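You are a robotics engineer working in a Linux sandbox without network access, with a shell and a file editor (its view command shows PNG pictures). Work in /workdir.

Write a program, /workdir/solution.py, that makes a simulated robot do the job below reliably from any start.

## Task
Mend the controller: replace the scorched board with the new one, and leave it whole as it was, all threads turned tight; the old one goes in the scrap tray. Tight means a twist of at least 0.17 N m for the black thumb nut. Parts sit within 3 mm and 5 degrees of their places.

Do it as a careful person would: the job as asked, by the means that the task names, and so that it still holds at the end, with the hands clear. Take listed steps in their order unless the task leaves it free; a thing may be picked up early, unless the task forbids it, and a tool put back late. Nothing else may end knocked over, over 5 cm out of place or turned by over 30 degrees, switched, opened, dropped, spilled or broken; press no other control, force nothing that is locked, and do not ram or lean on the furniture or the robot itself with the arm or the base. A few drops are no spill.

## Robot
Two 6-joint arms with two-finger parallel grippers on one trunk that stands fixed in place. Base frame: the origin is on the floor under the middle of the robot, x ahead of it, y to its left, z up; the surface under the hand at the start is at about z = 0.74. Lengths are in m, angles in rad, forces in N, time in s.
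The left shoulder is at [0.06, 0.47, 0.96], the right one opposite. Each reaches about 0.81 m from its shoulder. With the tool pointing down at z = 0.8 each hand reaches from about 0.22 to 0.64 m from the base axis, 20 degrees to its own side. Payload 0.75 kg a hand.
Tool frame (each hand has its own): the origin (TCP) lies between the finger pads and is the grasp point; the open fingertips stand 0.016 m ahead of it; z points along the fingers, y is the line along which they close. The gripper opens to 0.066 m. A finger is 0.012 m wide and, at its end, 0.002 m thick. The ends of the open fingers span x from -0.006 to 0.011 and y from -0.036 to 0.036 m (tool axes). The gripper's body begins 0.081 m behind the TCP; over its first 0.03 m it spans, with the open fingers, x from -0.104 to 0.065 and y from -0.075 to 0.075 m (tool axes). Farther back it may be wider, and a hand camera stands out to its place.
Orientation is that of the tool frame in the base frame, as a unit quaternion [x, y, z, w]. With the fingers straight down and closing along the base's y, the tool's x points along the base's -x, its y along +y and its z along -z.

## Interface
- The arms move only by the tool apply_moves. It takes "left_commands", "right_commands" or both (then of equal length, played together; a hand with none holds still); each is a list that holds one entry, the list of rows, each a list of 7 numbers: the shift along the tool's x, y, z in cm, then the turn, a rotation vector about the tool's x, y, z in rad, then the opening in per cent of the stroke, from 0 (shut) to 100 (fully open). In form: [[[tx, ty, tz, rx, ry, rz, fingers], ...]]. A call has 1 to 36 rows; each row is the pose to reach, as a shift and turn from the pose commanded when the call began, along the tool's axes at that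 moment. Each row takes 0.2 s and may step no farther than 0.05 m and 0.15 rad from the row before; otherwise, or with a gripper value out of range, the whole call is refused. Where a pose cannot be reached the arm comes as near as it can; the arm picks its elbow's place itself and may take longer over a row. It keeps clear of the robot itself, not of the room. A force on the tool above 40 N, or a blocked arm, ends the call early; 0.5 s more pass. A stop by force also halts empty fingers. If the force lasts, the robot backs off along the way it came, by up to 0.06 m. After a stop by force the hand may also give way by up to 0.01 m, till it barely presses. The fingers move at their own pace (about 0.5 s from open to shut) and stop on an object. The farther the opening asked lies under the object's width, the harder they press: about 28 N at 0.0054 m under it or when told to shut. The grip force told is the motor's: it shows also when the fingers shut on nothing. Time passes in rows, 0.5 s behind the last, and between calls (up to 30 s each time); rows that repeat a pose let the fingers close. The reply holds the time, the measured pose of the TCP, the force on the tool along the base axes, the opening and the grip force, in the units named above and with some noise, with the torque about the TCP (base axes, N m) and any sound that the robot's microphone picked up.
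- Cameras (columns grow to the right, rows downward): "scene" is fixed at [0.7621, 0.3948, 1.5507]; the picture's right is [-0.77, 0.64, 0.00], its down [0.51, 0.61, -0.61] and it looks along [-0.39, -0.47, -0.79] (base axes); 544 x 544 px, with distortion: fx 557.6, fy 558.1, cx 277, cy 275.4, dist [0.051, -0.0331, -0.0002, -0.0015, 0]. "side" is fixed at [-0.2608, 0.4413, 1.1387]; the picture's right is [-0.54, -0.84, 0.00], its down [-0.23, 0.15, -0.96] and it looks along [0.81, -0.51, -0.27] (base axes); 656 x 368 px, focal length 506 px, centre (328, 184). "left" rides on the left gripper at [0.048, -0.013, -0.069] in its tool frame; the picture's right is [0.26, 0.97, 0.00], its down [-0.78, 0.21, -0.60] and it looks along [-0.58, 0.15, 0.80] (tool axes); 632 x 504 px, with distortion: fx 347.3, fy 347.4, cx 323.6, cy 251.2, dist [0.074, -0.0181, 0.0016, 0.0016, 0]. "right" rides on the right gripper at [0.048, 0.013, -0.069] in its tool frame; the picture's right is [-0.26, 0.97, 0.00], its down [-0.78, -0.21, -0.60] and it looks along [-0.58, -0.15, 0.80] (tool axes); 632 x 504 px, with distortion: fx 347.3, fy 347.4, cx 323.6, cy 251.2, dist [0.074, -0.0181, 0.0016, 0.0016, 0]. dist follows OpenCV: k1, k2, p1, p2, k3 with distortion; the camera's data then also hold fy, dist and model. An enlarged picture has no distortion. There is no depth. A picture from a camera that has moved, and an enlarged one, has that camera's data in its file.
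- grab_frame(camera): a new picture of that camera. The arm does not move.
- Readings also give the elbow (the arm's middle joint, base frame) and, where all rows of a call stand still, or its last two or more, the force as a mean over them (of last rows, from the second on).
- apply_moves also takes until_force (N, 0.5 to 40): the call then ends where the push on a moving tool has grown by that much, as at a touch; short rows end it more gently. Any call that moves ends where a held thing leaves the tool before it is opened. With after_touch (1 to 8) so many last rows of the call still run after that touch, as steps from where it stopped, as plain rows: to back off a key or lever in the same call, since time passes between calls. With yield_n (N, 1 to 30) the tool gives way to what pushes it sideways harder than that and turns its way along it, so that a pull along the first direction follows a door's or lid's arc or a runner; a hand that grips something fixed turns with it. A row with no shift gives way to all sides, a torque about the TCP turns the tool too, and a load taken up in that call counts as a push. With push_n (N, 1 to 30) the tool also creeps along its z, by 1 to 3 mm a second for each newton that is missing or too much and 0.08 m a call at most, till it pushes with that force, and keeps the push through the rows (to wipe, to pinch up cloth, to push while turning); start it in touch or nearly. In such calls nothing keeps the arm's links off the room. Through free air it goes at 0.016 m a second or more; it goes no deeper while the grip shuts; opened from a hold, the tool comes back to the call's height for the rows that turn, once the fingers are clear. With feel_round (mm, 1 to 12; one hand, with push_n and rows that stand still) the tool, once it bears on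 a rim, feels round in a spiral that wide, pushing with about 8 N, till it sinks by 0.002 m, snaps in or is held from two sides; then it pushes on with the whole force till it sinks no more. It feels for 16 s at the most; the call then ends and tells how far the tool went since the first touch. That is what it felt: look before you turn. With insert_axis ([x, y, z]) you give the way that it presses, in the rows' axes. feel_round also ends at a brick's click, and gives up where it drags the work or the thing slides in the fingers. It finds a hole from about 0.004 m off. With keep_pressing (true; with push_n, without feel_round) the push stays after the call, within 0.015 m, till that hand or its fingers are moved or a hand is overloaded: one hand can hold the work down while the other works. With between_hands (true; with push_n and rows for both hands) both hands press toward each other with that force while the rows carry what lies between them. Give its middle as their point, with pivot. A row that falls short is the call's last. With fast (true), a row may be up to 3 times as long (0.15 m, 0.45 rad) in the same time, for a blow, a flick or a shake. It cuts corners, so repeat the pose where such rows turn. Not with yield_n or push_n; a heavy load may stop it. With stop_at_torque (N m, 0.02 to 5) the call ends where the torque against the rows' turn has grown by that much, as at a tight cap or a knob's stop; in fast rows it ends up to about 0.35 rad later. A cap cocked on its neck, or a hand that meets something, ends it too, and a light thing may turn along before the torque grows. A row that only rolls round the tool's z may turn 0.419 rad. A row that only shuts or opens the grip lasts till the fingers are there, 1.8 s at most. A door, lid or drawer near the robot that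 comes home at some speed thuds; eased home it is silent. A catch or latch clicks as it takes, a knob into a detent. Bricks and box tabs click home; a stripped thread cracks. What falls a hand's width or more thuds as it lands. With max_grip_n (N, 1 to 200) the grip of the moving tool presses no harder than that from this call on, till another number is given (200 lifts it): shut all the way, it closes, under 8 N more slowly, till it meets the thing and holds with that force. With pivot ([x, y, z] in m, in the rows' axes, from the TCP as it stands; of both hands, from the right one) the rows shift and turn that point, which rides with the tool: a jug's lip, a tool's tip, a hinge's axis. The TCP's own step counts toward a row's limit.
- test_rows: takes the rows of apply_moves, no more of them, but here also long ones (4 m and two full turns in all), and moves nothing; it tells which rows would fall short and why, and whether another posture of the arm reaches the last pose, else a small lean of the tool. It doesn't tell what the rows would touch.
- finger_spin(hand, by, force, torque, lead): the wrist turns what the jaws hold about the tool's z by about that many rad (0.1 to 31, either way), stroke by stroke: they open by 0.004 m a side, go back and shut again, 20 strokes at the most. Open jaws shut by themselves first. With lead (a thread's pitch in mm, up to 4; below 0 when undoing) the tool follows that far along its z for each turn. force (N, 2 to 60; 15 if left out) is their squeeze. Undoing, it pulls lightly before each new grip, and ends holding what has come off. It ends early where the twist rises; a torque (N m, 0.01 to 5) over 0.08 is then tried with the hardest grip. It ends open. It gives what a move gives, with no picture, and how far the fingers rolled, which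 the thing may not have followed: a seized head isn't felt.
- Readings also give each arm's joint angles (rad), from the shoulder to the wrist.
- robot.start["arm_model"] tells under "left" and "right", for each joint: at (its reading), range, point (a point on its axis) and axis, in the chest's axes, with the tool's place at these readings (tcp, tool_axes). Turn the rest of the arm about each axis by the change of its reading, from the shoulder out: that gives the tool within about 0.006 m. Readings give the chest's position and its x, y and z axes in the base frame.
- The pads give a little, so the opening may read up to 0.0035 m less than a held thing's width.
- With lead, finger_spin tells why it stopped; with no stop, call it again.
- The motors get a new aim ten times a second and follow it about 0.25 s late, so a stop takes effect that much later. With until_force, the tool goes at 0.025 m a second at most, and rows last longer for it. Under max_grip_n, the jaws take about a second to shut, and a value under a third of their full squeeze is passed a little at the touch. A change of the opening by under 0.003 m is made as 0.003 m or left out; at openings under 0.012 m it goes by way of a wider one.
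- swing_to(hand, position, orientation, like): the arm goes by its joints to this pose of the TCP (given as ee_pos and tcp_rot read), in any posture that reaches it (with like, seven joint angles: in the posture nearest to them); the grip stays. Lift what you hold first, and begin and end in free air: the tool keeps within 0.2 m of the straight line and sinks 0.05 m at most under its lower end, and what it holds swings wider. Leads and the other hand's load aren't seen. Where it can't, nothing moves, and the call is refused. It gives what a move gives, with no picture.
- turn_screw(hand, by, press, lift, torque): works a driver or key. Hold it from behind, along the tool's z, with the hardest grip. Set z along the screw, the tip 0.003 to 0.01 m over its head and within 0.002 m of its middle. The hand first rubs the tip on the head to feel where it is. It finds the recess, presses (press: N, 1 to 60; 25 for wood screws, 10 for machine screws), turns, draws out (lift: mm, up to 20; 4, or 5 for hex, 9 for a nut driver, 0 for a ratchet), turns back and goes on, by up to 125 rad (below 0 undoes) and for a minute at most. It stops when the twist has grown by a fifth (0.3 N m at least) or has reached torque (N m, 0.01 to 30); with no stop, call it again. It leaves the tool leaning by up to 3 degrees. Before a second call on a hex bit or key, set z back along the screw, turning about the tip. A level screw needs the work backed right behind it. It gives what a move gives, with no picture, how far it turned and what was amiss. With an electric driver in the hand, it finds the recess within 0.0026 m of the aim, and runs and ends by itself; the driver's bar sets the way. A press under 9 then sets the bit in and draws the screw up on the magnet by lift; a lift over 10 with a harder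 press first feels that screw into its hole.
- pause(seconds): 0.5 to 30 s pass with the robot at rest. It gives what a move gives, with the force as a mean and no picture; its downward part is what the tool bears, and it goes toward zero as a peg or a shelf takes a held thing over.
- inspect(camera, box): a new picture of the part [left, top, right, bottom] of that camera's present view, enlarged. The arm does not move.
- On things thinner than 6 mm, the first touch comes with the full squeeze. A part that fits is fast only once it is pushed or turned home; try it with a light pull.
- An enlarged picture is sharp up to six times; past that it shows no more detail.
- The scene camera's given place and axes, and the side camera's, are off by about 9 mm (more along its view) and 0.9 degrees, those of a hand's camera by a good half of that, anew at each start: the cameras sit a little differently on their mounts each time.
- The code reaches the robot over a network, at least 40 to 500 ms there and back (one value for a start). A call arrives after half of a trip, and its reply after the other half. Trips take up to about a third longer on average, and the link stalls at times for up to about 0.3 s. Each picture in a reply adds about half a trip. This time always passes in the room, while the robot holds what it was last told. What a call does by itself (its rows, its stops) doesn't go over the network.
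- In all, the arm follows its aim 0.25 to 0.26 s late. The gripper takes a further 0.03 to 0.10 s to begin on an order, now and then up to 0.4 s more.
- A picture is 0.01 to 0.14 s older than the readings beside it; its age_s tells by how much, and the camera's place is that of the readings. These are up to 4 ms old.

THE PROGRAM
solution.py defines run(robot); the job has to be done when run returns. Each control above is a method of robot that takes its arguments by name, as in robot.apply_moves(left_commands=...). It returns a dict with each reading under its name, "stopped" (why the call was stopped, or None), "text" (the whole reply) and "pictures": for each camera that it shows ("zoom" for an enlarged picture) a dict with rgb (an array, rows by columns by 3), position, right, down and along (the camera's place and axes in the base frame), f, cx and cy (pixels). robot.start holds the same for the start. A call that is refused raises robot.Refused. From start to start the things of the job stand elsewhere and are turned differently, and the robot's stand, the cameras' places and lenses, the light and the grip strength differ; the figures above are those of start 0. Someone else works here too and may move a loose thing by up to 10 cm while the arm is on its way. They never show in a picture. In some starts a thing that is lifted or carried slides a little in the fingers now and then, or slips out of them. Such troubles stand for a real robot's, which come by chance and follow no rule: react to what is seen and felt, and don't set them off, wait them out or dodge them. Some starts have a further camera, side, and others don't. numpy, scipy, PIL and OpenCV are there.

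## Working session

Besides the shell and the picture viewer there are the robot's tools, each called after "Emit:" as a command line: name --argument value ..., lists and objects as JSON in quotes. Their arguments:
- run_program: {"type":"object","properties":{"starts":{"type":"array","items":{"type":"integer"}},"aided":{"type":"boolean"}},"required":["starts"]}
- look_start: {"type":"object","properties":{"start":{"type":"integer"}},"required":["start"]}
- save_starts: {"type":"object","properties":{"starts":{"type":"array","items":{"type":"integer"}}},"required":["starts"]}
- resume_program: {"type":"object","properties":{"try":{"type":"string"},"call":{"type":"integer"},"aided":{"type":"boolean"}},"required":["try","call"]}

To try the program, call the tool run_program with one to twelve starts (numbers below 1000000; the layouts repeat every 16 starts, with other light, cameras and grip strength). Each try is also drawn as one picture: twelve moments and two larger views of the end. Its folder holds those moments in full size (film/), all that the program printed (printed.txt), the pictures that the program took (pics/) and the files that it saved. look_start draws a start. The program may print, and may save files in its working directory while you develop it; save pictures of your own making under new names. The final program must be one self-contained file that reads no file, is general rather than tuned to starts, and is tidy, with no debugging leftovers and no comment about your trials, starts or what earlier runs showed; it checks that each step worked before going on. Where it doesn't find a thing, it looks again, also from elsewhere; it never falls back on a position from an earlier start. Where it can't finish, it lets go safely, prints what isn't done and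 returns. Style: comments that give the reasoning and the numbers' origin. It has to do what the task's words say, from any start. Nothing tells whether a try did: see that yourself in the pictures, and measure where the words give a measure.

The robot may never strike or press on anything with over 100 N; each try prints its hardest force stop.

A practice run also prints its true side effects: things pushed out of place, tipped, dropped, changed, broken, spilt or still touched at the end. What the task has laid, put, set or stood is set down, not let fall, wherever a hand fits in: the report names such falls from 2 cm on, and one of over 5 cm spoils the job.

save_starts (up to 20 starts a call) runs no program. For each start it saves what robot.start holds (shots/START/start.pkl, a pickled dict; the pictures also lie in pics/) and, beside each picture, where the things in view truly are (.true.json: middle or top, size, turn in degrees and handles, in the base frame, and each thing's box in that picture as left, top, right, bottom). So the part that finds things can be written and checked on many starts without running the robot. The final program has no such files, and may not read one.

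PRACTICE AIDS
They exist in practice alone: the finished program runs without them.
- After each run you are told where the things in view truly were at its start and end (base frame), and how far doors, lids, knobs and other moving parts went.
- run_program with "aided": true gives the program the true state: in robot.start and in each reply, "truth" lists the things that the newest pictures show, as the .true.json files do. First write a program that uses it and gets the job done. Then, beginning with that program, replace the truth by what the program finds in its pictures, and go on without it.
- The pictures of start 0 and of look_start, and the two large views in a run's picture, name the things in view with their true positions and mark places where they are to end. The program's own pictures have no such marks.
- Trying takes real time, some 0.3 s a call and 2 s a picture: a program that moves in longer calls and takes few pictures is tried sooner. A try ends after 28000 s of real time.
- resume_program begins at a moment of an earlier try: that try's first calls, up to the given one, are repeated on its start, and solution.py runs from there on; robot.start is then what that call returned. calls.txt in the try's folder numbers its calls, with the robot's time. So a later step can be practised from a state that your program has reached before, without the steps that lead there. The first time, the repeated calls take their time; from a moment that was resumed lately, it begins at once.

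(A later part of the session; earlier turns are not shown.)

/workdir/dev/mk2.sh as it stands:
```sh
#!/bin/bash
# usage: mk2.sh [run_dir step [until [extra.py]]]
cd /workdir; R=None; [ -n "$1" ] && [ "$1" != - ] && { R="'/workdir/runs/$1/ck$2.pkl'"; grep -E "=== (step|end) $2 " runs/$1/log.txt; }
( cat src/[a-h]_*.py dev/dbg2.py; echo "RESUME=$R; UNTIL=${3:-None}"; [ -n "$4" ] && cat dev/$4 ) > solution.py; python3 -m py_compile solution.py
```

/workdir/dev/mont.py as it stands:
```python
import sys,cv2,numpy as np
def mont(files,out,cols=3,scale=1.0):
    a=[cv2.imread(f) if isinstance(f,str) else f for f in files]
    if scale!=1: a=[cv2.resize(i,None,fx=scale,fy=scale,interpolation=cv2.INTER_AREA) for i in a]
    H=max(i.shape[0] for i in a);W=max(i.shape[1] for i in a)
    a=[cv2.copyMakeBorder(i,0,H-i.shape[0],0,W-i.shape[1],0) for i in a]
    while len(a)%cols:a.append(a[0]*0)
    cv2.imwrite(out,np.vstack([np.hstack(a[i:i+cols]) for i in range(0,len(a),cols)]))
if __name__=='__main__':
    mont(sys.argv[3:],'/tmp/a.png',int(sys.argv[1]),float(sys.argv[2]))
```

```bash
cd /workdir && cat src/b_vis.py; cat runs/021_start9/log.txt; cat dev/lastlog; ls runs | tail
```

```text
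# ---------------------------------------------------------------------------
# Seeing: the edges of a part's model are laid onto the edges in a picture.
# ---------------------------------------------------------------------------

class Picture:
    """A picture freed of distortion, with the camera's pose as the robot tells it."""

    def __init__(self, data):
        self.f = np.array([data["f"], data.get("fy", data["f"])], float)
        self.c = np.array([data["cx"], data["cy"]], float)
        rgb = np.ascontiguousarray(data["rgb"], np.uint8)
        if np.any(data.get("dist", 0)):
            lens = np.array([[self.f[0], 0, self.c[0]], [0, self.f[1], self.c[1]], [0, 0, 1]])
            u, v = cv2.initUndistortRectifyMap(lens, np.array(data["dist"], float), None, lens,
                                               rgb.shape[1::-1], cv2.CV_32FC1)
            rows = np.flatnonzero(((v >= 0) & (v <= rgb.shape[0] - 1)).all(1))
            columns = np.flatnonzero(((u >= 0) & (u <= rgb.shape[1] - 1)).all(0))
            filled = np.ix_(rows, columns)
            rgb = cv2.remap(rgb, u[filled], v[filled], cv2.INTER_CUBIC,
                            borderMode=cv2.BORDER_REPLICATE)
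            self.c -= columns[0], rows[0]
        self.rgb = rgb
        self.size = np.array(rgb.shape[1::-1])
        u, _, v = np.linalg.svd(np.array([data["right"], data["down"], data["along"]], float).T)
        self.told = pose(data["position"], u @ v)
        # Brightness and two colour differences. The colours count double, since the pale
        # green hood differs from the grey bench in little else.
        r, g, b = np.moveaxis(rgb.astype(np.float32), 2, 0)
        level = 180 / max(np.percentile(g, 75), 60)
        grey = cv2.GaussianBlur((r + 2 * g + b) / 4, (0, 0), 0.7)
        tints = [cv2.GaussianBlur(t, (0, 0), 1.2) for t in (2 * g - r - b, r - b)]
        self.tones = (np.dstack([grey, *tints]) * level).astype(np.float32)
        self.answers = {}

    def project(self, points):
        """Pixels of points given in the camera's axes."""
        return points[..., :2] / np.maximum(points[..., 2:], 1e-3) * self.f + self.c

    def rays(self, pixels):
        pixels = np.asarray(pixels, float)
        return np.concatenate([(pixels - self.c) / self.f, np.ones(pixels.shape[:-1] + (1,))], -1)

    def holds(self, pixels, margin=3):
        return np.all((pixels >= margin) & (pixels <= self.size - 1 - margin), axis=-1)

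    def sample(self, pixels, image=None):
        image = self.tones if image is None else image
        where = np.ascontiguousarray(pixels, np.float32).reshape(len(pixels), -1, 2)
        values = cv2.remap(image, where, None, cv2.INTER_LINEAR, borderMode=cv2.BORDER_REPLICATE)
        return values.reshape(pixels.shape[:-1] + image.shape[2:])

    def edge_maps(self, cell):
        """Coarse maps, one for each of 16 directions, of how well a step runs that way.

        Maps 0 to 15 want it lighter ahead, 16 to 23 take either sign. The mean over the
        directions is taken off, so that clutter such as print earns nothing.
        """
        if cell not in self.answers:
            smooth = cv2.GaussianBlur(self.tones, (0, 0), 0.3 * cell)
            dx, dy = (cv2.Sobel(smooth, cv2.CV_32F, *way) / 8 for way in ((1, 0), (0, 1)))
            whole = np.sum(dx ** 2 + dy ** 2, 2) + 1e-6
            block = np.ones((cell + 1, cell + 1), np.uint8)
            signed, plain = [None] * 16, []
            for k in range(8):
                change = dx * np.float32(np.cos(k * np.pi / 8)) + dy * np.float32(np.sin(k * np.pi / 8))
                power = np.sum(change ** 2, 2)
                worth = (power / whole) ** 4 * power / (power + 2.5 ** 2)
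                for slot, side in ((k, change[..., 0] > 0), (k + 8, change[..., 0] <= 0)):
                    signed[slot] = cv2.dilate(worth * side, block)[::cell, ::cell]
                plain.append(np.maximum(signed[k], signed[k + 8]))
            signed, plain = np.array(signed), np.array(plain)
            self.answers[cell] = np.concatenate([signed - signed.mean(0), plain - plain.mean(0)])
        return self.answers[cell]

    @cached_property
    def colours(self):
        """Maps from 0 to 1 of a few colours. Most of the lighter half of a picture is the
        grey bench, so that serves as the white balance."""
        rgb = cv2.GaussianBlur(self.rgb.astype(np.float32), (0, 0), 1.5) + 1
        rgb /= np.median(rgb[rgb[..., 1] >= 0.6 * np.percentile(rgb[..., 1], 90)], axis=0)
        r, g, b = np.moveaxis(rgb, 2, 0)
        light = rgb.mean(2)
        green, yellow = (g - (r + b) / 2) / light, ((r + g) / 2 - b) / light
        tint = np.hypot(green, 0.5 * yellow)
        return {"dark": ramp(light, 0.7, 0.5) * ramp(tint, 0.25, 0.15),
                "sage": ramp(green, 0.02, 0.045) * ramp(tint, 0.22, 0.14) * ramp(light, 0.35, 0.5),
                "green": ramp((g - r) / light, 0.12, 0.25) * ramp(green, 0.1, 0.18),
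                "yellow": ramp(yellow, 0.08, 0.2) * ramp((r - g) / light, -0.02, 0.02),
                "grey": ramp(tint, 0.055, 0.035) * ramp(light, 0.5, 0.65)}


def ramp(values, nothing, full):
    return np.clip((values - nothing) / (full - nothing), 0, 1)


def half_spaces(corners):
    return np.unique(ConvexHull(corners).equations.round(7), axis=0)


def hidden(solids, eye, points, slack=0.4 * MM):
    """Which points lie behind any of the convex solids, seen from the eye."""
    result = np.zeros(len(points), bool)
    way = points - eye
    for planes in solids:
        room = -(planes[:, :3] @ eye + planes[:, 3] + slack)
        rate = way @ planes[:, :3].T
        cross = room / np.where(np.abs(rate) < 1e-12, 1e-12, rate)
        enter = np.where(rate < 0, cross, 0).max(1)
        leave = np.where(rate >= 0, cross, 1).min(1)
        result |= np.maximum(enter, 0) < np.minimum(leave, 1)
    return result


class Shape:
    """Points on the edges of a rigid part, and the solids that may hide them. Given in mm.

    A tone says whether a piece is darker (-1) or lighter (+1) than what lies behind it.
    """

    def __init__(self):
        self.rows, self.posts, self.solids = np.zeros((0, 15)), [], []

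    def add(self, points, tangent, face, other_face, tone, weight, mark=False):
        """An edge between two faces, or (mark) the border of a patch on the first of them."""
        rows = np.empty((len(points), 15))
        rows[:, :3], rows[:, 3:6] = np.asarray(points) * MM, unit(tangent)
        rows[:, 6:9], rows[:, 9:12], rows[:, 12:] = face, other_face, (tone, weight, mark)
        self.rows = np.vstack([self.rows, rows])

    def line(self, a, b, face, other_face, tone=0, weight=1.0, step=3.0, mark=False, trim=1.0):
        a, b = np.array(a, float), np.array(b, float)
        length = norm(b - a)
        trim = min(trim / length, 0.3)
        count = max(2, int(length / step + 0.37))
        share = trim + (1 - 2 * trim) * (np.arange(count)[:, None] + 0.5) / count
        self.add(a + share * (b - a), b - a, face, other_face, tone, weight, mark)

    def box(self, low, high, tone=0, weight=1.0, step=3.0, trim=1.0, skip=(), upright=1.0):
        """A block, without the edges of the faces in skip; upright weighs its upright edges."""
        ends = np.array([low, high], float)
        self.hull([(x, y, z) for x in ends[:, 0] for y in ends[:, 1] for z in ends[:, 2]])
        for k in np.flatnonzero(weight * np.array([1, 1, upright])):
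            i, j = (k + 1) % 3, (k + 2) % 3
            for m in (0, 1):
                for n in (0, 1):
                    if "-+"[m] + "xyz"[i] not in skip and "-+"[n] + "xyz"[j] not in skip:
                        span = ends.copy()
                        span[:, i], span[:, j] = ends[m, i], ends[n, j]
                        self.line(*span, np.eye(3)[i] * (2 * m - 1), np.eye(3)[j] * (2 * n - 1),
                                  tone, weight * (upright if k == 2 else 1), step, trim=trim)

    def hull(self, corners):
        self.solids.append(half_spaces(np.array(corners, float) * MM))

    def ring(self, centre, radius, face=EZ, tone=0, weight=1.0, count=24, mark=False):
        """The rim of a round face, or (mark) a round patch."""
        first = unit(np.cross(face, EX if abs(face[0]) < 0.9 else EY))
        angle = np.arange(count)[:, None] * 2 * np.pi / count
        out = np.cos(angle) * first + np.sin(angle) * np.cross(face, first)
        points = np.array(centre) + radius * out
        if weight:
            self.add(points, np.cross(face, out), face, out, tone, weight, mark)
        return points

    def post(self, x, y, radius, bottom, top, tone=0, weight=1.0, rims=(1, 1), step=2.0):
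        """An upright cylinder; its outline depends on where it is seen from."""
        self.hull(np.vstack([self.ring((x, y, bottom), radius, -EZ, tone, weight * rims[0]),
                             self.ring((x, y, top), radius, EZ, tone, weight * rims[1])])[::2])
        count = max(2, int((top - bottom) / step + 0.37))
        heights = bottom + (top - bottom) * (np.arange(count) + 1) / (count + 1)
        if weight:
            self.posts += [(x * MM, y * MM, z * MM, radius * MM, tone, weight) for z in heights]

    def join(self, other, at=np.eye(4), edges=True):
        if edges:
            rows = other.rows.copy()
            rows[:, :3] = carry(at, rows[:, :3])
            for k in (3, 6, 9):
                rows[:, k:k + 3] = rows[:, k:k + 3] @ at[:3, :3].T
            self.rows = np.vstack([self.rows, rows])
            self.posts += [(*carry(at, p[:3]), *p[3:]) for p in other.posts]
        self.solids += [planes @ inv(at) for planes in other.solids]
        return self

    def edges(self, eye):
        """Per point: place, tangent, the way out of the piece, tone, weight, facing the eye."""
        place, tangent, face, other = (self.rows[:, k:k + 3] for k in (0, 3, 6, 9))
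        tone, weight, mark = self.rows[:, 12], self.rows[:, 13], self.rows[:, 14] > 0
        sight = unit(eye - place)
        first, second = np.sum(sight * face, 1), np.sum(sight * other, 1)
        facing = np.where(mark, first > 0.2, np.maximum(first, second) > 0.03)
        outline = mark | (np.minimum(first, second) < 0)
        # A crease beside a face seen edge-on would be mixed up with the outline next to it.
        facing &= outline | (np.minimum(first, second) > 0.1)
        out = np.where(mark[:, None], other, face + other)
        parts = [place, tangent, out, tone * outline, weight * np.where(outline, 1, 0.5), facing]
        if self.posts:
            posts = np.array(self.posts)
            way = (eye - posts[:, :3]) * (1, 1, 0)
            cos = np.minimum(posts[:, 3:4] / np.linalg.norm(way, axis=1, keepdims=True), 1)
            for side in (-1, 1):
                out = cos * unit(way) + side * np.sqrt(1 - cos ** 2) * np.cross(EZ, unit(way))
                steep = np.abs(unit(eye - posts[:, :3])[:, 2]) < 0.97
                more = [posts[:, :3] + posts[:, 3:4] * out, np.tile(EZ, (len(posts), 1)), out,
                        posts[:, 4], posts[:, 5], steep]
                parts = [np.concatenate(pair) for pair in zip(parts, more)]
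        return parts


class Trace:
    """The edge points of a shape that show in a picture, given the shape's pose in the camera."""

    def __init__(self, picture, shape, seen, screens=()):
        self.picture = picture
        eye = inv(seen)[:3, 3]
        place, tangent, out, tone, weight, keep = shape.edges(eye)
        points = carry(seen, place)
        keep = keep & (points[:, 2] > 0.02) & picture.holds(picture.project(points))
        keep[keep] = ~hidden(shape.solids, eye, place[keep])
        keep[keep] = ~hidden(screens, np.zeros(3), points[keep], -0.7 * MM)
        self.index = np.flatnonzero(keep)
        self.place, self.tone, self.weight = place[keep], tone[keep], weight[keep]
        self.pixels = picture.project(points[keep])
        self.along = unit(picture.project(carry(seen, self.place + tangent[keep] * 1e-4)) - self.pixels)
        normal = self.along[:, ::-1] * (1, -1)
        outward = picture.project(carry(seen, self.place + out[keep] * 1e-4)) - self.pixels
        self.normal = normal * np.where(np.sum(normal * outward, 1) < 0, -1, 1)[:, None]

    def steps(self, reach):
        """The strength of the picture's step at each pixel across each edge point."""
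        across = np.arange(-reach - 1.5, reach + 2)
        grid = (self.pixels[:, None, None] + across[:, None, None] * self.normal[:, None, None]
                + np.array([-2, 0, 2])[:, None] * self.along[:, None, None])
        change = np.diff(self.picture.sample(grid).mean(2), axis=1)
        size = np.linalg.norm(change, axis=2)
        return np.where(change[:, :, 0] * self.tone[:, None] > 0, 0, size)

    def match(self, reach):
        """How far across each point the likeliest edge lies (px), and how clear it is (0 to 1)."""
        size = self.steps(reach)
        middle = size[:, 1:-1]
        offset = np.arange(-reach, reach + 1)
        peak = (middle >= size[:, :-2]) & (middle > size[:, 2:])
        merit = peak * middle / (middle + 8) * np.exp(-(offset / reach) ** 2)
        best, row = merit.argmax(1), np.arange(len(size))
        a, b, c = size[row, best], size[row, best + 1], size[row, best + 2]
        shift = offset[best] + np.clip(0.5 * (a - c) / np.minimum(a - 2 * b + c, -1e-6), -0.5, 0.5)
        return shift, (merit[row, best] > 0) * b ** 2 / (b ** 2 + 3.0 ** 2)

    def slide(self, reach, cell):
        """The shift in the picture, within reach pixels, that lays most points on edges."""
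        maps = self.picture.edge_maps(cell)
        span = int(np.ceil(reach / cell))
        total = np.zeros((2 * span + 1, 2 * span + 1), np.float32)
        way = np.round(np.arctan2(self.normal[:, 1], self.normal[:, 0]) * 8 / np.pi).astype(int)
        slot = np.where(self.tone == 0, 16 + way % 8, (way + 8 * (self.tone > 0)) % 16)
        spots = np.round(self.pixels / cell).astype(int) - span
        for k, (u, v), weight in zip(slot, spots, self.weight):
            part = maps[k, max(v, 0):v + 2 * span + 1, max(u, 0):u + 2 * span + 1]
            total[max(-v, 0):, max(-u, 0):][:part.shape[0], :part.shape[1]] += weight * part
        v, u = np.unravel_index(total.argmax(), total.shape)
        return total[v, u], (np.array([u, v]) - span) * cell


def spread(shift, turn):
    """A pose's covariance from its spreads along and about the axes (one number, or three)."""
    return np.diag(np.r_[np.ones(3) * shift, np.ones(3) * turn] ** 2)


class Fit:
    """A shape's pose in a picture's camera, refined on the edges.

    The guess counts as a measurement too, with the given covariance in the shape's own axes:
    that settles whatever the visible edges leave open.
    """

    def __init__(self, picture, shape, guess, doubt, screens=(), begin=None, reach=6):
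        self.picture = picture
        self.seen = guess if begin is None else begin
        firmness = np.linalg.inv(doubt)
        self.count, self.share, self.doubt = 0, 0.0, doubt
        for width in [reach, reach, (reach + 3) // 2, 3, 3, 2, 2]:
            self.trace = trace = Trace(picture, shape, self.seen, screens)
            if len(trace.place) < 12:
                self.count, self.share = 0, 0.0
                break
            shift, clear = trace.match(width)
            rates = self.rates(trace)
            back = to_twist(inv(self.seen) @ guess)
            step = np.zeros(6)
            for scale in (0.6, 0.35, 0.25):
                # Neighbouring points share their errors, so each counts as good to 1 px only.
                weight = clear * trace.weight / (1 + ((shift - rates @ step) / (scale * width)) ** 2) ** 2
                self.doubt = np.linalg.inv(rates.T @ (rates * weight[:, None]) + firmness)
                step = self.doubt @ (rates.T @ (weight * shift) + firmness @ back)
            self.seen = self.seen @ from_twist(step)
            self.hits = (np.abs(shift - rates @ step) < 0.9) & (clear > 0.3)
            self.count = int(self.hits.sum())
            self.share = float(np.average(self.hits, weights=trace.weight))

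    def rates(self, trace):
        """Pixels across each edge point for each part of a twist of the shape."""
        points = carry(self.seen, trace.place)
        push = trace.normal * self.picture.f / points[:, 2:]
        push = np.c_[push, -np.sum(push * points[:, :2], 1) / points[:, 2]] @ self.seen[:3, :3]
        return np.c_[push, np.cross(trace.place, push)]

    @property
    def merit(self):
        return self.count * self.share


def seek(picture, shape, guesses, slack, doubt, screens=(), keep=3):
    """The best fit near any of the guesses, which may be off across the view by slack (m)."""
    found = []
    for guess in guesses:
        trace = Trace(picture, shape, guess, screens)
        if len(trace.place) >= 12:
            middle = carry(guess, trace.place.mean(0))
            reach = slack * picture.f[0] / middle[2]
            score, shift = trace.slide(reach, 2 if reach < 40 else 3)
            moved = picture.rays(picture.project(middle) + shift)
            # Swing the camera rather than shift the part, so that it shows the same faces.
            swing = pose(turn=rot(np.cross(unit(middle), unit(moved))))
            found.append((score / np.sqrt(trace.weight.sum()), swing @ guess))
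    found.sort(key=lambda item: -item[0])
    fits = [Fit(picture, shape, guess, doubt, screens) for _, guess in found[:keep]]
    return max(fits, key=lambda fit: fit.merit, default=None)



def blind_spots(picture, screens):
    """The pixels that the screens cover."""
    grid = np.stack(np.meshgrid(*(np.arange(2, size, 4) for size in picture.size)), -1)
    covered = hidden(screens, np.zeros(3), picture.rays(grid.reshape(-1, 2)), -1.5 * MM)
    return cv2.resize(covered.reshape(grid.shape[:2]).astype(np.float32), tuple(picture.size))


def scan(picture, camera, marks, places, yaws, screens=()):
    """The likeliest few of the given places and yaws for a thing that stands on the bench.

    Its marks are points (mm), listed under the colour that they should show. Each colour has
    to be there; a mark out of sight counts as half met.
    """
    blind, view = blind_spots(picture, screens), inv(camera)
    feet = carry(view, places).astype(np.float32)
    scores = np.ones((len(yaws), len(places)))
    for colour, points in marks.items():
        image = (picture.colours[colour] * (1 - blind) + 0.5 * blind).astype(np.float32)
        for row, yaw in enumerate(yaws):
            offsets = np.array(points) * MM @ (view[:3, :3] @ rot(EZ * yaw)).T
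            pixels = picture.project(feet[:, None] + offsets.astype(np.float32))
            scores[row] *= np.where(picture.holds(pixels), picture.sample(pixels, image), 0.5).mean(1)
    scores **= 1 / len(marks)
    found = []
    while len(found) < 4 and scores.max() > 0.6:
        row, column = np.unravel_index(scores.argmax(), scores.shape)
        found.append(flat(*places[column], yaws[row]))
        scores[np.ix_(np.abs(np.sin(yaws - yaws[row])) < 0.3,
                      np.linalg.norm(places - places[column], axis=1) < 0.025)] = 0
    return found
=== step 0 look round call 0 t 0 cpu 1
  see r controller 0.80/304 [0.3 -0.0 1.2 | 2.5 -1.1 -0.1] chi 3
  see r controller 0.72/323 [6.8 10.4 2.2 | 0.9 -1.0 -1.6] chi 14
  see r card rest 0.76/229 [-0.1 -0.2 1.3 | 0.0 -1.9 0.0] chi 6
  see r card rest 0.65/116 [-2.0 1.4 1.4 | -0.1 -0.5 -0.3] chi 3
  see r card rest 0.71/251 [-0.4 1.2 0.4 | -0.0 -0.5 -0.2] chi 3
  see l scrap tray 0.93/138 [-0.1 -0.2 -8.7 | -2.8 -0.1 0.0] chi 1
  see l scrap tray 0.97/115 [-13.8 -13.9 9.6 | -1.8 -2.0 -2.2] chi 13
  see l scrap tray 0.92/133 [3.7 -0.8 -6.0 | -2.3 -2.4 -0.2] chi 7
=== step 1 plan call 16 t 26.5 cpu 10
plan 0.017391425718161886 [463.9 -133.9 740.0 | 0.0 0.0 -59.8] [375.0 -45.0 740.0 | 0.0 0.0 -60.0]
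=== end 2 call 16 t 26.5
#!/bin/bash
cd /workdir; d=$(ls -d runs/*/ | tail -1); echo $d; cut -c1-${1:-260} $d/log.txt
020_start34
020_start35
020_start36
020_start39
020_start41
020_start42
020_start44
020_start45
020_start47
021_start9
```

```bash
cd /workdir && dev/mk2.sh 021_start9 2 5
```

```text
=== end 2 call 16 t 26.5
```

Emit:
resume_program --try "021_start9" --call 16

```text
start 9: the program ran to its end; ended at 396 s after 209 calls; force stops 0; side effects: none; picture: runs/022_start9/film.png
truly, at the start (base frame, m): controller base middle [0.476, -0.145, 0.78], turned -61.0 degrees; fan hood middle [0.476, -0.145, 0.791], turned -61.0 degrees; board middle [0.347, -0.276, 0.773], turned -65.0 degrees; black thumb nut middle [0.446, -0.09, 0.821], turned -61.0 degrees; black thumb nut middle [0.507, -0.201, 0.821], turned -61.0 degrees; scrap top [0.445, 0.13, 0.744], turned -90.0 degrees; card rest middle [0.345, -0.273, 0.751], turned -65.0 degrees; scrap tray middle [0.445, 0.13, 0.754], turned -90.0 degrees; controller leaflet middle [0.71, -0.12, 0.873], turned -97.0 degrees
truly, at the end (base frame, m): controller base middle [0.384, -0.056, 0.78], turned -62.0 degrees; fan hood middle [0.384, -0.056, 0.791], turned -62.0 degrees; board middle [0.347, -0.276, 0.773], turned -65.0 degrees; black thumb nut middle [0.307, -0.144, 0.747], turned 16.0 degrees; black thumb nut middle [0.413, -0.111, 0.827], turned -83.0 degrees; scrap top [0.445, 0.13, 0.744], turned -90.0 degrees; card rest middle [0.345, -0.273, 0.751], turned -65.0 degrees; scrap tray middle [0.445, 0.13, 0.754], turned -90.0 degrees; controller leaflet middle [0.71, -0.12, 0.873], turned -97.0 degrees; label middle [0.443, 0.5, 0.815], turned -90.0 degrees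; label feeder middle [0.476, 0.5, 0.777], turned -90.0 degrees; mailer right inner wall middle [0.357, 0.653, 0.741], turned to 0.0 degrees (shut 90.0, open 0.0)
truly, parts that move: mailer right inner wall turns from 90 (shut) to 0 (open) degrees: 0 at the start, 0 to 0 on the way, 0 at the end
FAILED at step 4
```

```bash
cd /workdir && dev/lastlog 170
```

```text
runs/022_start9/
=== step 2 bring the controller within reach call 16 t 0 cpu 0
  see r controller 0.83/219 [1.1 -1.9 0.3 | 0.1 -0.2 0.2] chi 5
  stage 0.060 miss 2.3 [-2.3 0.0 -0.4 | 0.2 -0.1 0.5]
  see r controller 0.74/181 [-0.1 -0.7 0.1 | -0.3 0.1 0.1] chi 3
  stage 0.022 miss 1.9 [-1.7 -0.3 -1.3 | -0.2 0.4 -0.1]
  see r controller 0.75/179 [0.1 0.3 0.1 | 0.3 -0.1 0.0] chi 2
  stage 0.000 miss 1.1 [0.0 -1.0 -0.5 | -0.2 -0.1 -0.1]
  clasp r 0.0396 30.1
  grasp controller 0.64/159 [0.6 -0.0 0.3 | 0.2 -0.2 0.1] w 0.0396
  grasp controller 0.62/157 [0.0 0.0 0.0 | 0.0 -0.0 -0.0] w 0.0396
  touch 0.004 [-1.8 -1.2 -3.7 | -0.4 0.5 -0.0] [ 2.1  3.4 -3.7]
  see r controller 0.84/252 [-0.0 -0.7 -0.4 | -0.1 0.0 0.0] chi 0
  see r controller 0.82/350 [-0.5 0.9 -0.1 | 0.4 0.1 0.0] chi 4
=== step 3 undo the left nut call 39 t 59.7 cpu 2
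  see r controller 0.75/291 [0.3 -0.0 -0.1 | 0.1 -0.0 -0.1] chi 1
  stage 0.060 miss 2.0 [0.6 1.4 2.2 | 0.2 -0.1 -0.1]
  see r controller 0.73/224 [0.1 0.1 0.1 | 0.1 -0.0 -0.1] chi 1
  stage 0.030 miss 0.8 [-0.0 -0.8 -0.2 | -0.2 0.0 -0.1]
  see r controller 0.77/125 [-0.0 0.1 0.6 | 0.4 -0.1 0.1] chi 1
  stage 0.000 miss 0.8 [0.5 -0.6 0.3 | 0.2 0.0 -0.1]
  clasp r 0.0207 23.4
  see r controller 0.84/135 [-0.3 0.1 0.0 | 0.1 -0.1 -0.1] chi 0
  stage 0.000 miss 0.9 [0.6 0.6 -0.5 | 0.1 -0.1 -0.3]
  clasp r 0.021 12.9
  see r controller 0.77/127 [-0.4 0.1 -0.0 | 0.3 -0.1 0.3] chi 1
  stage 0.000 miss 1.0 [0.4 0.4 1.4 | -0.0 -0.1 0.3]
  clasp r 0.021 13.9
  see r controller 0.81/112 [-0.5 -0.7 0.1 | 0.0 -0.0 0.5] chi 1
  stage 0.000 miss 0.5 [-0.4 -0.2 0.1 | 0.1 -0.1 0.5]
  clasp r 0.021 13.3
  see r controller 0.88/143 [-0.5 0.5 0.2 | 0.1 0.0 -0.1] chi 0
  stage 0.000 miss 1.5 [1.1 0.7 -1.0 | 0.2 -0.1 0.0]
  see r controller 0.89/142 [0.0 0.2 0.1 | 0.1 0.0 -0.0] chi 0
  stage 0.000 miss 1.2 [1.2 -0.1 -0.5 | -0.1 -0.2 0.0]
  see r controller 0.89/144 [0.1 0.2 0.1 | 0.1 -0.0 0.1] chi 0
  stage 0.000 miss 0.8 [0.4 0.5 -0.6 | 0.1 0.0 -0.1]
  clasp r 0.021 13.0
  see r controller 0.86/140 [-0.2 -0.3 0.1 | 0.0 -0.0 0.2] chi 0
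  stage 0.000 miss 0.4 [0.2 0.2 0.3 | 0.2 -0.1 0.2]
  clasp r 0.0213 13.0
  see r controller 0.81/85 [0.2 -1.5 0.9 | -0.3 -0.2 1.1] chi 4
  pull 5.134881621306714 -0.006076690373055575 [-1.1 -1.9 -6.5]
  see r controller 0.92/162 [-0.4 -0.5 -1.0 | -0.1 0.0 0.0] chi 0
  stage 0.000 miss 1.2 [-0.1 0.7 -1.6 | -0.1 0.0 0.1]
  see r controller 0.88/141 [0.0 0.4 0.2 | 0.3 -0.0 0.0] chi 0
  stage 0.000 miss 1.1 [0.9 0.5 0.4 | 0.1 -0.1 0.1]
  clasp r 0.021 13.0
  see r controller 0.75/79 [-0.5 -1.3 1.1 | -0.1 0.2 1.1] chi 4
  pull 5.990962491407687 -0.006274188194511178 [-1.6 -4.2 -7. ]
  see r controller 0.92/124 [-0.3 -0.2 -1.0 | 0.3 0.0 0.0] chi 1
  stage 0.000 miss 0.9 [0.6 0.3 -1.0 | 0.2 -0.1 -0.0]
  clasp r 0.0207 13.8
  see r controller 0.72/82 [-0.3 0.9 -0.2 | 0.8 -0.4 0.6] chi 6
  pull 6.845156664355276 -0.017210877704289557 [ 2.2  3.3 -1.5]
  grasp left nut 0.84/31 [-0.9 -0.2 2.6 | -0.0 3.7 0.0] w 0.0207
  grasp left nut 0.75/29 [0.7 0.0 0.7 | -0.1 -4.5 -0.0] w 0.0207
  touch 0.004 [-0.9 0.7 -2.4 | 0.1 0.1 0.1] [-1.6 -1.7  1.2]
  touch 0.008 [-2.2 -1.6 -5.3 | -0.3 0.4 0.1] [-3.7 -4.   1.2]
  see r left nut 0.87/43 [-0.1 0.8 -1.9 | 0.0 -0.2 0.1] chi 1
=== step 4 undo the right nut call 148 t 257.4 cpu 7
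  see r controller 0.86/201 [-0.5 0.9 1.1 | -0.0 0.4 0.0] chi 1
  stage 0.060 miss 2.6 [2.0 -1.3 1.8 | 0.0 -0.5 -0.4]
  see r controller 0.81/133 [-0.2 -0.0 0.1 | -0.0 0.3 -0.0] chi 1
  stage 0.030 miss 1.1 [-0.5 -0.9 0.2 | -0.3 0.1 -0.2]
  see r controller 0.66/85 [-0.6 -0.9 0.0 | -0.3 0.1 0.2] chi 2
  stage 0.000 miss 0.2 [0.0 0.0 0.4 | 0.0 0.1 0.2]
  clasp r 0.021 23.3
  see r controller 0.69/87 [0.2 -0.2 0.1 | -0.1 -0.0 0.0] chi 0
  stage 0.000 miss 1.3 [1.2 0.3 -0.5 | 0.1 -0.0 -0.0]
  see r controller 0.70/87 [0.1 0.2 -0.0 | -0.0 -0.1 0.0] chi 0
  stage 0.000 miss 1.1 [1.1 0.1 -0.5 | -0.0 -0.0 -0.1]
  clasp r 0.021 13.2
  see r controller 0.74/94 [0.3 -0.2 -0.1 | -0.0 -0.1 -0.0] chi 0
  stage 0.000 miss 1.3 [1.2 -0.3 0.6 | -0.0 -0.1 -0.1]
  see r controller 0.75/96 [0.1 0.1 0.1 | 0.0 -0.0 0.0] chi 0
  stage 0.000 miss 0.7 [0.6 -0.4 0.1 | -0.1 -0.0 0.0]
  clasp r 0.0213 14.1
  see r controller 0.65/84 [0.2 -0.3 0.0 | -0.0 -0.0 -0.1] chi 0
  stage 0.000 miss 0.3 [0.2 0.0 -0.3 | 0.1 0.0 -0.3]
  clasp r 0.0213 13.3
  see r controller 0.62/80 [0.2 -0.2 -0.2 | 0.2 0.1 -0.5] chi 1
  stage 0.000 miss 1.3 [0.6 -1.2 0.2 | -0.1 -0.2 -0.3]
  see r controller 0.68/87 [-0.1 -0.0 0.1 | -0.0 0.1 -0.0] chi 0
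  stage 0.000 miss 0.8 [0.8 0.1 0.2 | -0.0 -0.1 -0.2]
  clasp r 0.0207 12.5
  see r controller 0.64/86 [0.2 -0.3 0.2 | -0.0 0.1 -0.2] chi 1
  stage 0.000 miss 1.0 [0.4 -0.5 -1.2 | -0.1 -0.0 -0.2]
  clasp r 0.0207 13.4
  see r controller 0.70/122 [1.5 -1.6 0.6 | 0.1 -1.4 -1.1] chi 22
  pull 5.133030319749277 -0.005999604935199625 [-0.4 -1.2 -6.9]
  see r controller 0.62/81 [-0.6 -0.7 -1.2 | -0.1 0.3 -0.4] chi 2
  stage 0.000 miss 0.7 [-0.4 -0.4 -0.5 | 0.0 0.1 0.0]
  clasp r 0.021 13.7
  see r controller 0.72/113 [1.1 -0.9 0.2 | 0.4 -0.7 -1.5] chi 13
  pull 5.9903342722198305 -0.0064040318807337265 [ 0.2  0.2 -2.9]
  MISS r controller 0.50/84
b.attempt(step)
                                                                       ~~~~~~~~~~~^^^^^^
  File "solution.py", line 1789, in attempt
    _attempt(job,step,*a,**k);job.step_no=n+1
    ~~~~~~~~^^^^^^^^^^^^^^^^^
  File "solution.py", line 1750, in attempt
    step()
    ~~~~^^
  File "solution.py", line 1740, in <lambda>
    ("undo the right nut", lambda: self.undo_nut(1)),
                                   ~~~~~~~~~~~~~^^^
  File "solution.py", line 1520, in undo_nut
    self.close_in(hand, self.controller, self.over_nut(stud, turns * PITCH), [(0, 0.0008)])
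    ~~~~~~~~~~~~~^^^^^^^^^^^^^^^^^^^^^^^^^^^^^^^^^^^^^^^^^^^^^^^^^^^^^^^^^^^^^^^^^^^^^^^^^^
  File "solution.py", line 1258, in close_in
    fit = self.track(hand, thing)
  File "solution.py", line 1246, in track
    raise Upset(f"the {thing.name} isn't where it was")
<run_path>.Upset: the controller isn't where it was
```

View /workdir/runs/022_start9/film.png

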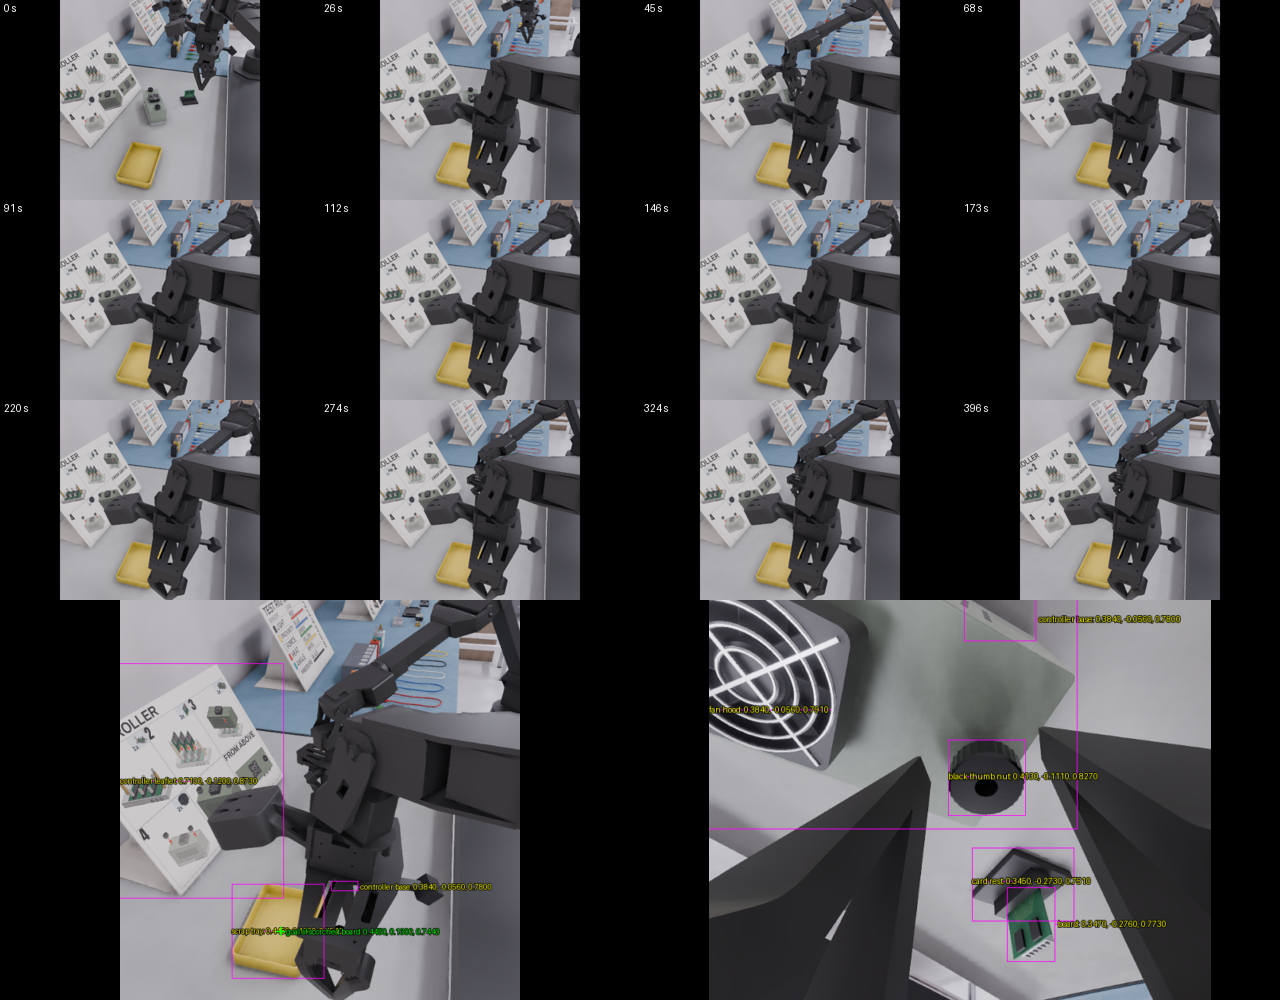

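```bash
cd /workdir; ls runs/022_start9/*.jpg | tail -12; python3 dev/mont.py 2 1 $(ls runs/022_start9/s*.jpg | tail -4)
```

```text
runs/022_start9/s030_c165_controller.jpg
runs/022_start9/s031_c167_controller.jpg
runs/022_start9/s032_c175_controller.jpg
runs/022_start9/s033_c179_controller.jpg
runs/022_start9/s034_c189_controller.jpg
runs/022_start9/s035_c196_controller.jpg
runs/022_start9/s036_c198_controller.jpg
runs/022_start9/s037_c206_controller.jpg
runs/022_start9/s038_c211_controller.jpg
runs/022_start9/s039_c216_controller.jpg
runs/022_start9/s040_c221_controller.jpg
runs/022_start9/s041_c225_MISS.jpg
```

View /tmp/a.png

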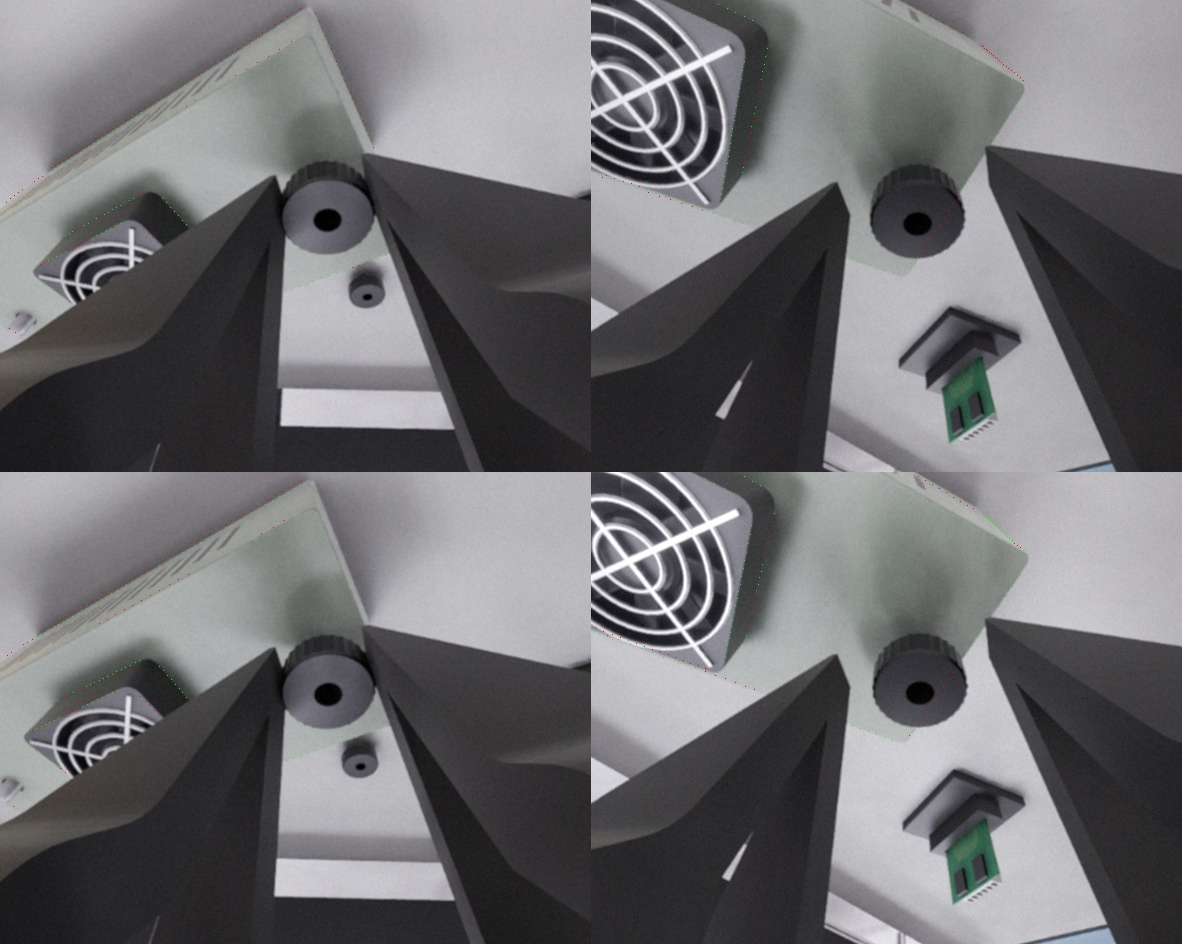

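```bash
cd /workdir && grep -l finger_spin -r dev old src runs/*/calls.txt 2>/dev/null; ls dev; ls runs | head -30
```

```text
dev/e4.py
runs/007_start5/calls.txt
an1.py
col.py
dbg.py
dbg2.py
dv.py
e1.py
e10.py
e11.py
e12.py
e13.py
e14.py
e15.py
e2.py
e3.py
e4.py
e5.py
e6.py
e7.py
e8.py
e9.py
kin.py
kin_body.py
lastlog
lay.py
m1.py
m10.py
m11.py
m12.py
m13.py
m14.py
m15.py
m16.py
m17.py
m18.py
m19.py
m2.py
m3.py
m4.py
m5.py
m6.py
m7.py
m8.py
m9.py
mk.sh
mk2.sh
mont.py
plot.py
xlib.py
xw.py
002_start1
003_start1
004_start1
005_start1
005_start13
005_start24
006_start17
006_start5
007_start5
008_start5
009_start5
010_start5
011_start5
012_start5
013_start5
014_start5
015_start5
016_start5
017_start5
018_start21
019_start5
020_start32
020_start34
020_start35
020_start36
020_start39
020_start41
020_start42
020_start44
020_start45
```

```bash
cd /workdir && cat dev/e4.py; cat runs/007_start5/log.txt 2>/dev/null | cut -c1-400 | head -60; cat runs/007_start5/printed.txt | cut -c1-400 | head -50
```

```text
def run(robot):
    w=XW(robot);a=w.A['right'];b=w.A['left']
    t=truth(robot.start,'controller base')[0];w.est.set('ctl',[*t['centre'][:2],t['yaw']*DEG],[0.002,0.002,0.01])
    W=w.thing('ctl');yaw=wrap(yaw_of(W)+np.pi/2)
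    b.move(hand_down(0.30,0.40,1.0),0.02)
    a.move(hand_down(*carry(W,(0,-0.04,0.19)),yaw),0.02);w.calib(a)
    w.look(a,'ctl',whole_shape())
    a.move(hand_down(*carry(W,(0.03,0,0.15)),yaw-0.6),0.02);w.look(a,'ctl',whole_shape())
    for sx,park in ((1,(0.25,-0.28)),(-1,(0.25,-0.22))):
        W=w.thing('ctl');a.move(hand_down(*carry(W,(sx*0.063,0,0.125)),yaw),0.002,opening=0.045);w.look(a,'ctl',whole_shape())
        W=w.thing('ctl');a.move(hand_down(*carry(W,(sx*0.063,0,0.093)),yaw),0.001);w.look(a,'ctl',whole_shape());w.show(a,'at nut',W)
        w.zoom(a,carry(W,(sx*0.063,0,0.085)),0.12,'z_at%d'%sx)
        a.grip(0.0,max_grip_n=15);w.show(a,'grip',W);w.look(a,'ctl',whole_shape())
        w.zoom(a,carry(W,(sx*0.063,0,0.085)),0.12,'z_grip%d'%sx)
        for i in range(4):
            u=a.chain.solve(a.aim,a.angles)-a.angles
            a.take(robot.finger_spin(hand='right',by=-19,lead=-1.0,force=25));w.show(a,'spin',W)
            a.aim=a.chain.forward(a.angles+u);a.opening=0 if a.reply['right_grasp_force']>3 else a.width
            w.look(a,'ctl',whole_shape())
            if a.opening==0:break
        a.move(raised(a.pose,0.04),0.01);w.show(a,'up',W);w.look(a,'ctl',whole_shape())
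        w.zoom(a,carry(W,(sx*0.063,0,0.10)),0.12,'z_up%d'%sx)
        a.move(hand_down(*park,0.87),0.01)
        a.move(hand_down(*park,0.765),0.003);w.show(a,'low');keep(robot,a,'low%d'%sx)
        a.follow(a.path(hand_down(*park,0.755),0.004),free=False);w.show(a,'set')
        a.grip(0.04);keep(robot,a,'rel%d'%sx)
        a.move(raised(a.pose,0.11),0.02)
eye 0.9173553719008265 [ 8.57  4.38 -1.21  4.1   0.64 -4.61]
look 1 ctl share 0.85 459 inn [-4.68 -6.88 -1.18 -1.38  1.7  -0.68]
look 2 ctl share 0.89 228 inn [-0.55 -1.42  0.84 -0.63  0.39  0.06]
look 3 ctl share 0.87 196 inn [-0.05  0.54 -0.09  0.11  0.25  0.04]
look 4 ctl share 0.76 142 inn [-0.64 -0.17  0.03  0.14  0.35  0.05]
at nut t 23.7 p [63.7  -0.85 91.7 ] z [   0.08   -0.11 -100.  ] q [0.91 0.52 1.6  0.04 1.02 0.49] F [-1.  -2.3 -0.5] M [0.08, -0.1, 0.0] w 0.0451 0.1 None []
grip t 27.2 p [63.45 -0.94 92.2 ] z [   0.25   -0.35 -100.  ] q [0.91 0.52 1.6  0.04 1.02 0.49] F [-1.02 -0.74 -0.45] M [-0.12, -0.02, -0.02] w 0.0211 15.9 None []
look 5 ctl share 0.74 132 inn [-0.17 -0.23  0.42  0.02  0.47  0.13]
spin t 86.4 p [63.29  0.79 90.98] z [  1.21   0.53 -99.99] q [ 0.91  0.53  1.6   0.03  1.02 -1.6 ] F [-0.7 -1.2  0.6] M [0.13, -0.06, 0.01] w 0.0659 0.3 the force on the tool changed by as much as was asked; the commanded pose is now the measured one ['stopped: the force on the tool changed by as much as was asked; the commanded pose is now the measured one', 'fingers rolled: -6.283', 'strokes: 3'
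look 6 ctl share 0.70 255 inn [ 2.3   0.52  0.28  0.34 -0.12 -1.48]
spin t 156.1 p [60.64  2.33 92.45] z [  2.72   1.55 -99.95] q [ 0.92  0.53  1.59  0.01  1.02 -3.06] F [-1.03 -0.58  0.07] M [0.1, -0.06, 0.01] w 0.0659 0.0 None ['fingers rolled: -4.206', 'strokes: 3']
look 7 ctl share 0.66 178 inn [-1.09  1.07 -0.13  0.26  0.19 -0.75]
spin t 232.0 p [65.91  0.13 96.56] z [  3.06   0.97 -99.95] q [ 0.91  0.51  1.61  0.01  1.03 -2.48] F [-1.04 -1.48 -1.35] M [0.06, -0.09, 0.07] w 0.0522 0.1 None ['fingers rolled: -6.754', 'strokes: 6']
look 8 ctl share 0.34 114 inn [ 4.55 -6.84  0.92 -2.14 -0.86  0.9 ]
spin t 297.5 p [ 61.68  -0.48 109.94] z [  2.5    2.95 -99.93] q [ 0.92  0.48  1.61  0.    1.04 -1.94] F [0.1  0.01 0.96] M [-0.09, 0.1, 0.0] w 0.0 25.8 the grip shut on nothing ['fingers rolled: -5.76', 'strokes: 3', 'stopped: the grip shut on nothing']
look 9 ctl share 0.53 84 inn [ 3.72  4.65  0.22  1.35 -1.37 -1.14]
up t 299.9 p [ 61.94  -7.26 141.16] z [  2.58   1.18 -99.96] q [ 0.92  0.43  1.57  0.    1.14 -1.94] F [ 0.4 -1.2 -0.7] M [-0.13, 0.04, 0.04] w 0.0 25.9 None []
look 10 ctl share 0.52 139 inn [ 0.16 -5.9   1.26 -1.71 -0.22 -0.56]
low t 309.6 p [ 252.11 -281.84  766.01] z [   0.01   -0.22 -100.  ] q [0.76 0.26 2.42 0.04 0.47 0.78] F [-1.2  0.6 -0.4] M [-0.06, 0.07, 0.05] w 0.0 25.5 None []
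set t 312.0 p [ 250.06 -279.98  756.57] z [  -0.27   -0.12 -100.  ] q [0.77 0.3  2.42 0.05 0.44 0.79] F [-3.4 -5.5  9.7] M [-0.05, -0.02, 0.01] w 0.0 26.3 None []
look 11 ctl share 0.79 299 inn [-1.46  0.02 -2.09  0.28  0.32 -0.77]
look 12 ctl share 0.76 222 inn [-0.1  -0.1   0.03  0.13 -0.06 -0.12]
at nut t 329.1 p [-62.82  -0.23  91.73] z [  -0.02   -0.43 -100.  ] q [1.11 0.75 1.18 0.05 1.22 0.73] F [ 1.2  2.2 -0.5] M [-0.09, 0.01, 0.02] w 0.0454 0.0 None ['stops so far: 1, the hardest at 58 N']
grip t 332.6 p [-62.88   0.96  91.84] z [  -0.33    0.04 -100.  ] q [1.11 0.75 1.18 0.05 1.21 0.73] F [1.34 2.43 1.37] M [-0.18, 0.03, 0.01] w 0.0214 12.3 None ['stops so far: 1, the hardest at 58 N']
look 13 ctl share 0.77 229 inn [ 0.27  0.48 -0.17  0.09  0.02 -0.08]
spin t 398.4 p [-62.46  -2.44  92.62] z [  -0.27   -0.23 -100.  ] q [ 1.11  0.74  1.2   0.05  1.2  -2.58] F [-0.42 -1.53 -0.07] M [0.05, -0.03, 0.01] w 0.0538 0.1 None ['stops so far: 1, the hardest at 58 N', 'fingers rolled: -7.732', 'strokes: 6']
look 14 ctl share 0.39 87 inn [ 2.02 -3.74  1.15 -0.92 -0.82  0.42]
spin t 482.3 p [-61.51  -7.76  90.93] z [  0.54   2.21 -99.97] q [ 1.13  0.72  1.24  0.02  1.17 -2.64] F [0.88 1.71 0.58] M [-0.12, 0.07, -0.03] w 0.0659 0.0 None ['stops so far: 1, the hardest at 58 N', 'fingers rolled: -8.151', 'strokes: 4']
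look 15 ctl share 0.48 98 inn [-0.17 -2.32  0.11  0.16  0.47  0.76]
spin t 559.8 p [-61.71 -17.94 100.43] z [  0.89   2.02 -99.98] q [ 1.14  0.68  1.28  0.02  1.17 -2.62] F [1.04 2.07 0.43] M [-0.07, 0.08, -0.03] w 0.0659 0.0 None ['stops so far: 1, the hardest at 58 N', 'fingers rolled: -9.425', 'strokes: 4']
look 16 ctl share 0.36 52 inn [ -5.85   4.02 -13.33   1.19   2.57   4.39]
spin t 641.4 p [-63.42 -14.65  90.7 ] z [  0.91   2.8  -99.96] q [ 1.14  0.71  1.27  0.01  1.15 -2.62] F [ 3.32  4.74 -0.4 ] M [0.12, 0.11, 0.03] w 0.0211 20.6 the grip shut on nothing ['stops so far: 1, the hardest at 58 N', 'fingers rolled: -6.283', 'strokes: 3', 'stopped: the grip shut on nothing']
look 17 ctl share 0.28 50 inn [  4.15 -12.76  15.09  -4.75  -1.4    3.56]
up t 645.5 p [-61.53 -15.67 120.86] z [  2.11   1.21 -99.97] q [ 1.14  0.67  1.23  0.02  1.25 -2.63] F [ 0.3 -0.7 -8.8] M [0.51, 0.17, -0.02] w 0.0218 15.4 None ['stops so far: 1, the hardest at 58 N']
look 18 ctl share 0.30 50 inn [ 2.94  2.71  7.01  0.38 -0.73  4.28]
low t 657.5 p [ 250.82 -218.86  763.66] z [  -0.07   -0.02 -100.  ] q [0.9  0.36 2.24 0.04 0.54 0.95] F [ 0.2  0.4 -0.2] M [0.02, 0.01, 0.04] w 0.0 25.8 None ['stops so far: 1, the hardest at 58 N']
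set t 659.9 p [ 250.81 -219.38  757.74] z [   0.07   -0.17 -100.  ] q [0.9  0.38 2.24 0.04 0.52 0.95] F [-2.8 -1.3 10.6] M [-0.05, 0.07, 0.0] w 0.0 26.4 None ['stops so far: 1, the hardest at 58 N']
```

```bash
cd /workdir && ls -l --time-style=full-iso solution.py runs/022_start9/film.png runs/022_start9/s001* runs/022_start9/s02[05]* runs/022_start9/s041* | awk '{print $7,$9}'; head -30 runs/022_start9/calls.txt | cut -c1-200; ls runs/022_start9 | head -20
```

```text
00:00:00.000000000 runs/022_start9/film.png
03:08:42.180030961 runs/022_start9/s001_c18_controller.jpg
03:12:22.448698056 runs/022_start9/s020_c118_controller.jpg
03:13:25.687207619 runs/022_start9/s025_c141_grasp.jpg
03:16:09.921067466 runs/022_start9/s041_c225_MISS.jpg
03:07:48.954106558 solution.py
1 2.3 s apply_moves
2 2.5 s grab_frame
3 2.9 s grab_frame
4 6.5 s apply_moves
5 6.7 s grab_frame
6 10.1 s apply_moves
7 10.3 s grab_frame
8 12.8 s apply_moves
9 16.3 s apply_moves
10 16.5 s grab_frame
11 16.9 s grab_frame
12 20.5 s apply_moves
13 20.6 s grab_frame
14 23.8 s apply_moves
15 23.9 s grab_frame
16 26.5 s apply_moves
17 30.0 s apply_moves
18 30.1 s grab_frame
19 32.2 s apply_moves
20 32.4 s grab_frame
21 34.3 s apply_moves
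22 34.5 s grab_frame
23 36.4 s apply_moves
24 38.0 s apply_moves
25 39.7 s apply_moves
26 41.4 s apply_moves
27 43.0 s apply_moves
28 44.8 s apply_moves
29 44.9 s grab_frame
30 47.5 s apply_moves
calls.txt
ck2.pkl
ck3.pkl
ck4.pkl
film
film.png
log.txt
pics
printed.txt
s001_c18_controller.jpg
s002_c20_controller.jpg
s003_c22_controller.jpg
s004_c29_grasp.jpg
s005_c31_grasp.jpg
s006_c37_controller.jpg
s007_c39_controller.jpg
s008_c41_controller.jpg
s009_c43_controller.jpg
s010_c52_controller.jpg
s011_c62_controller.jpg
```

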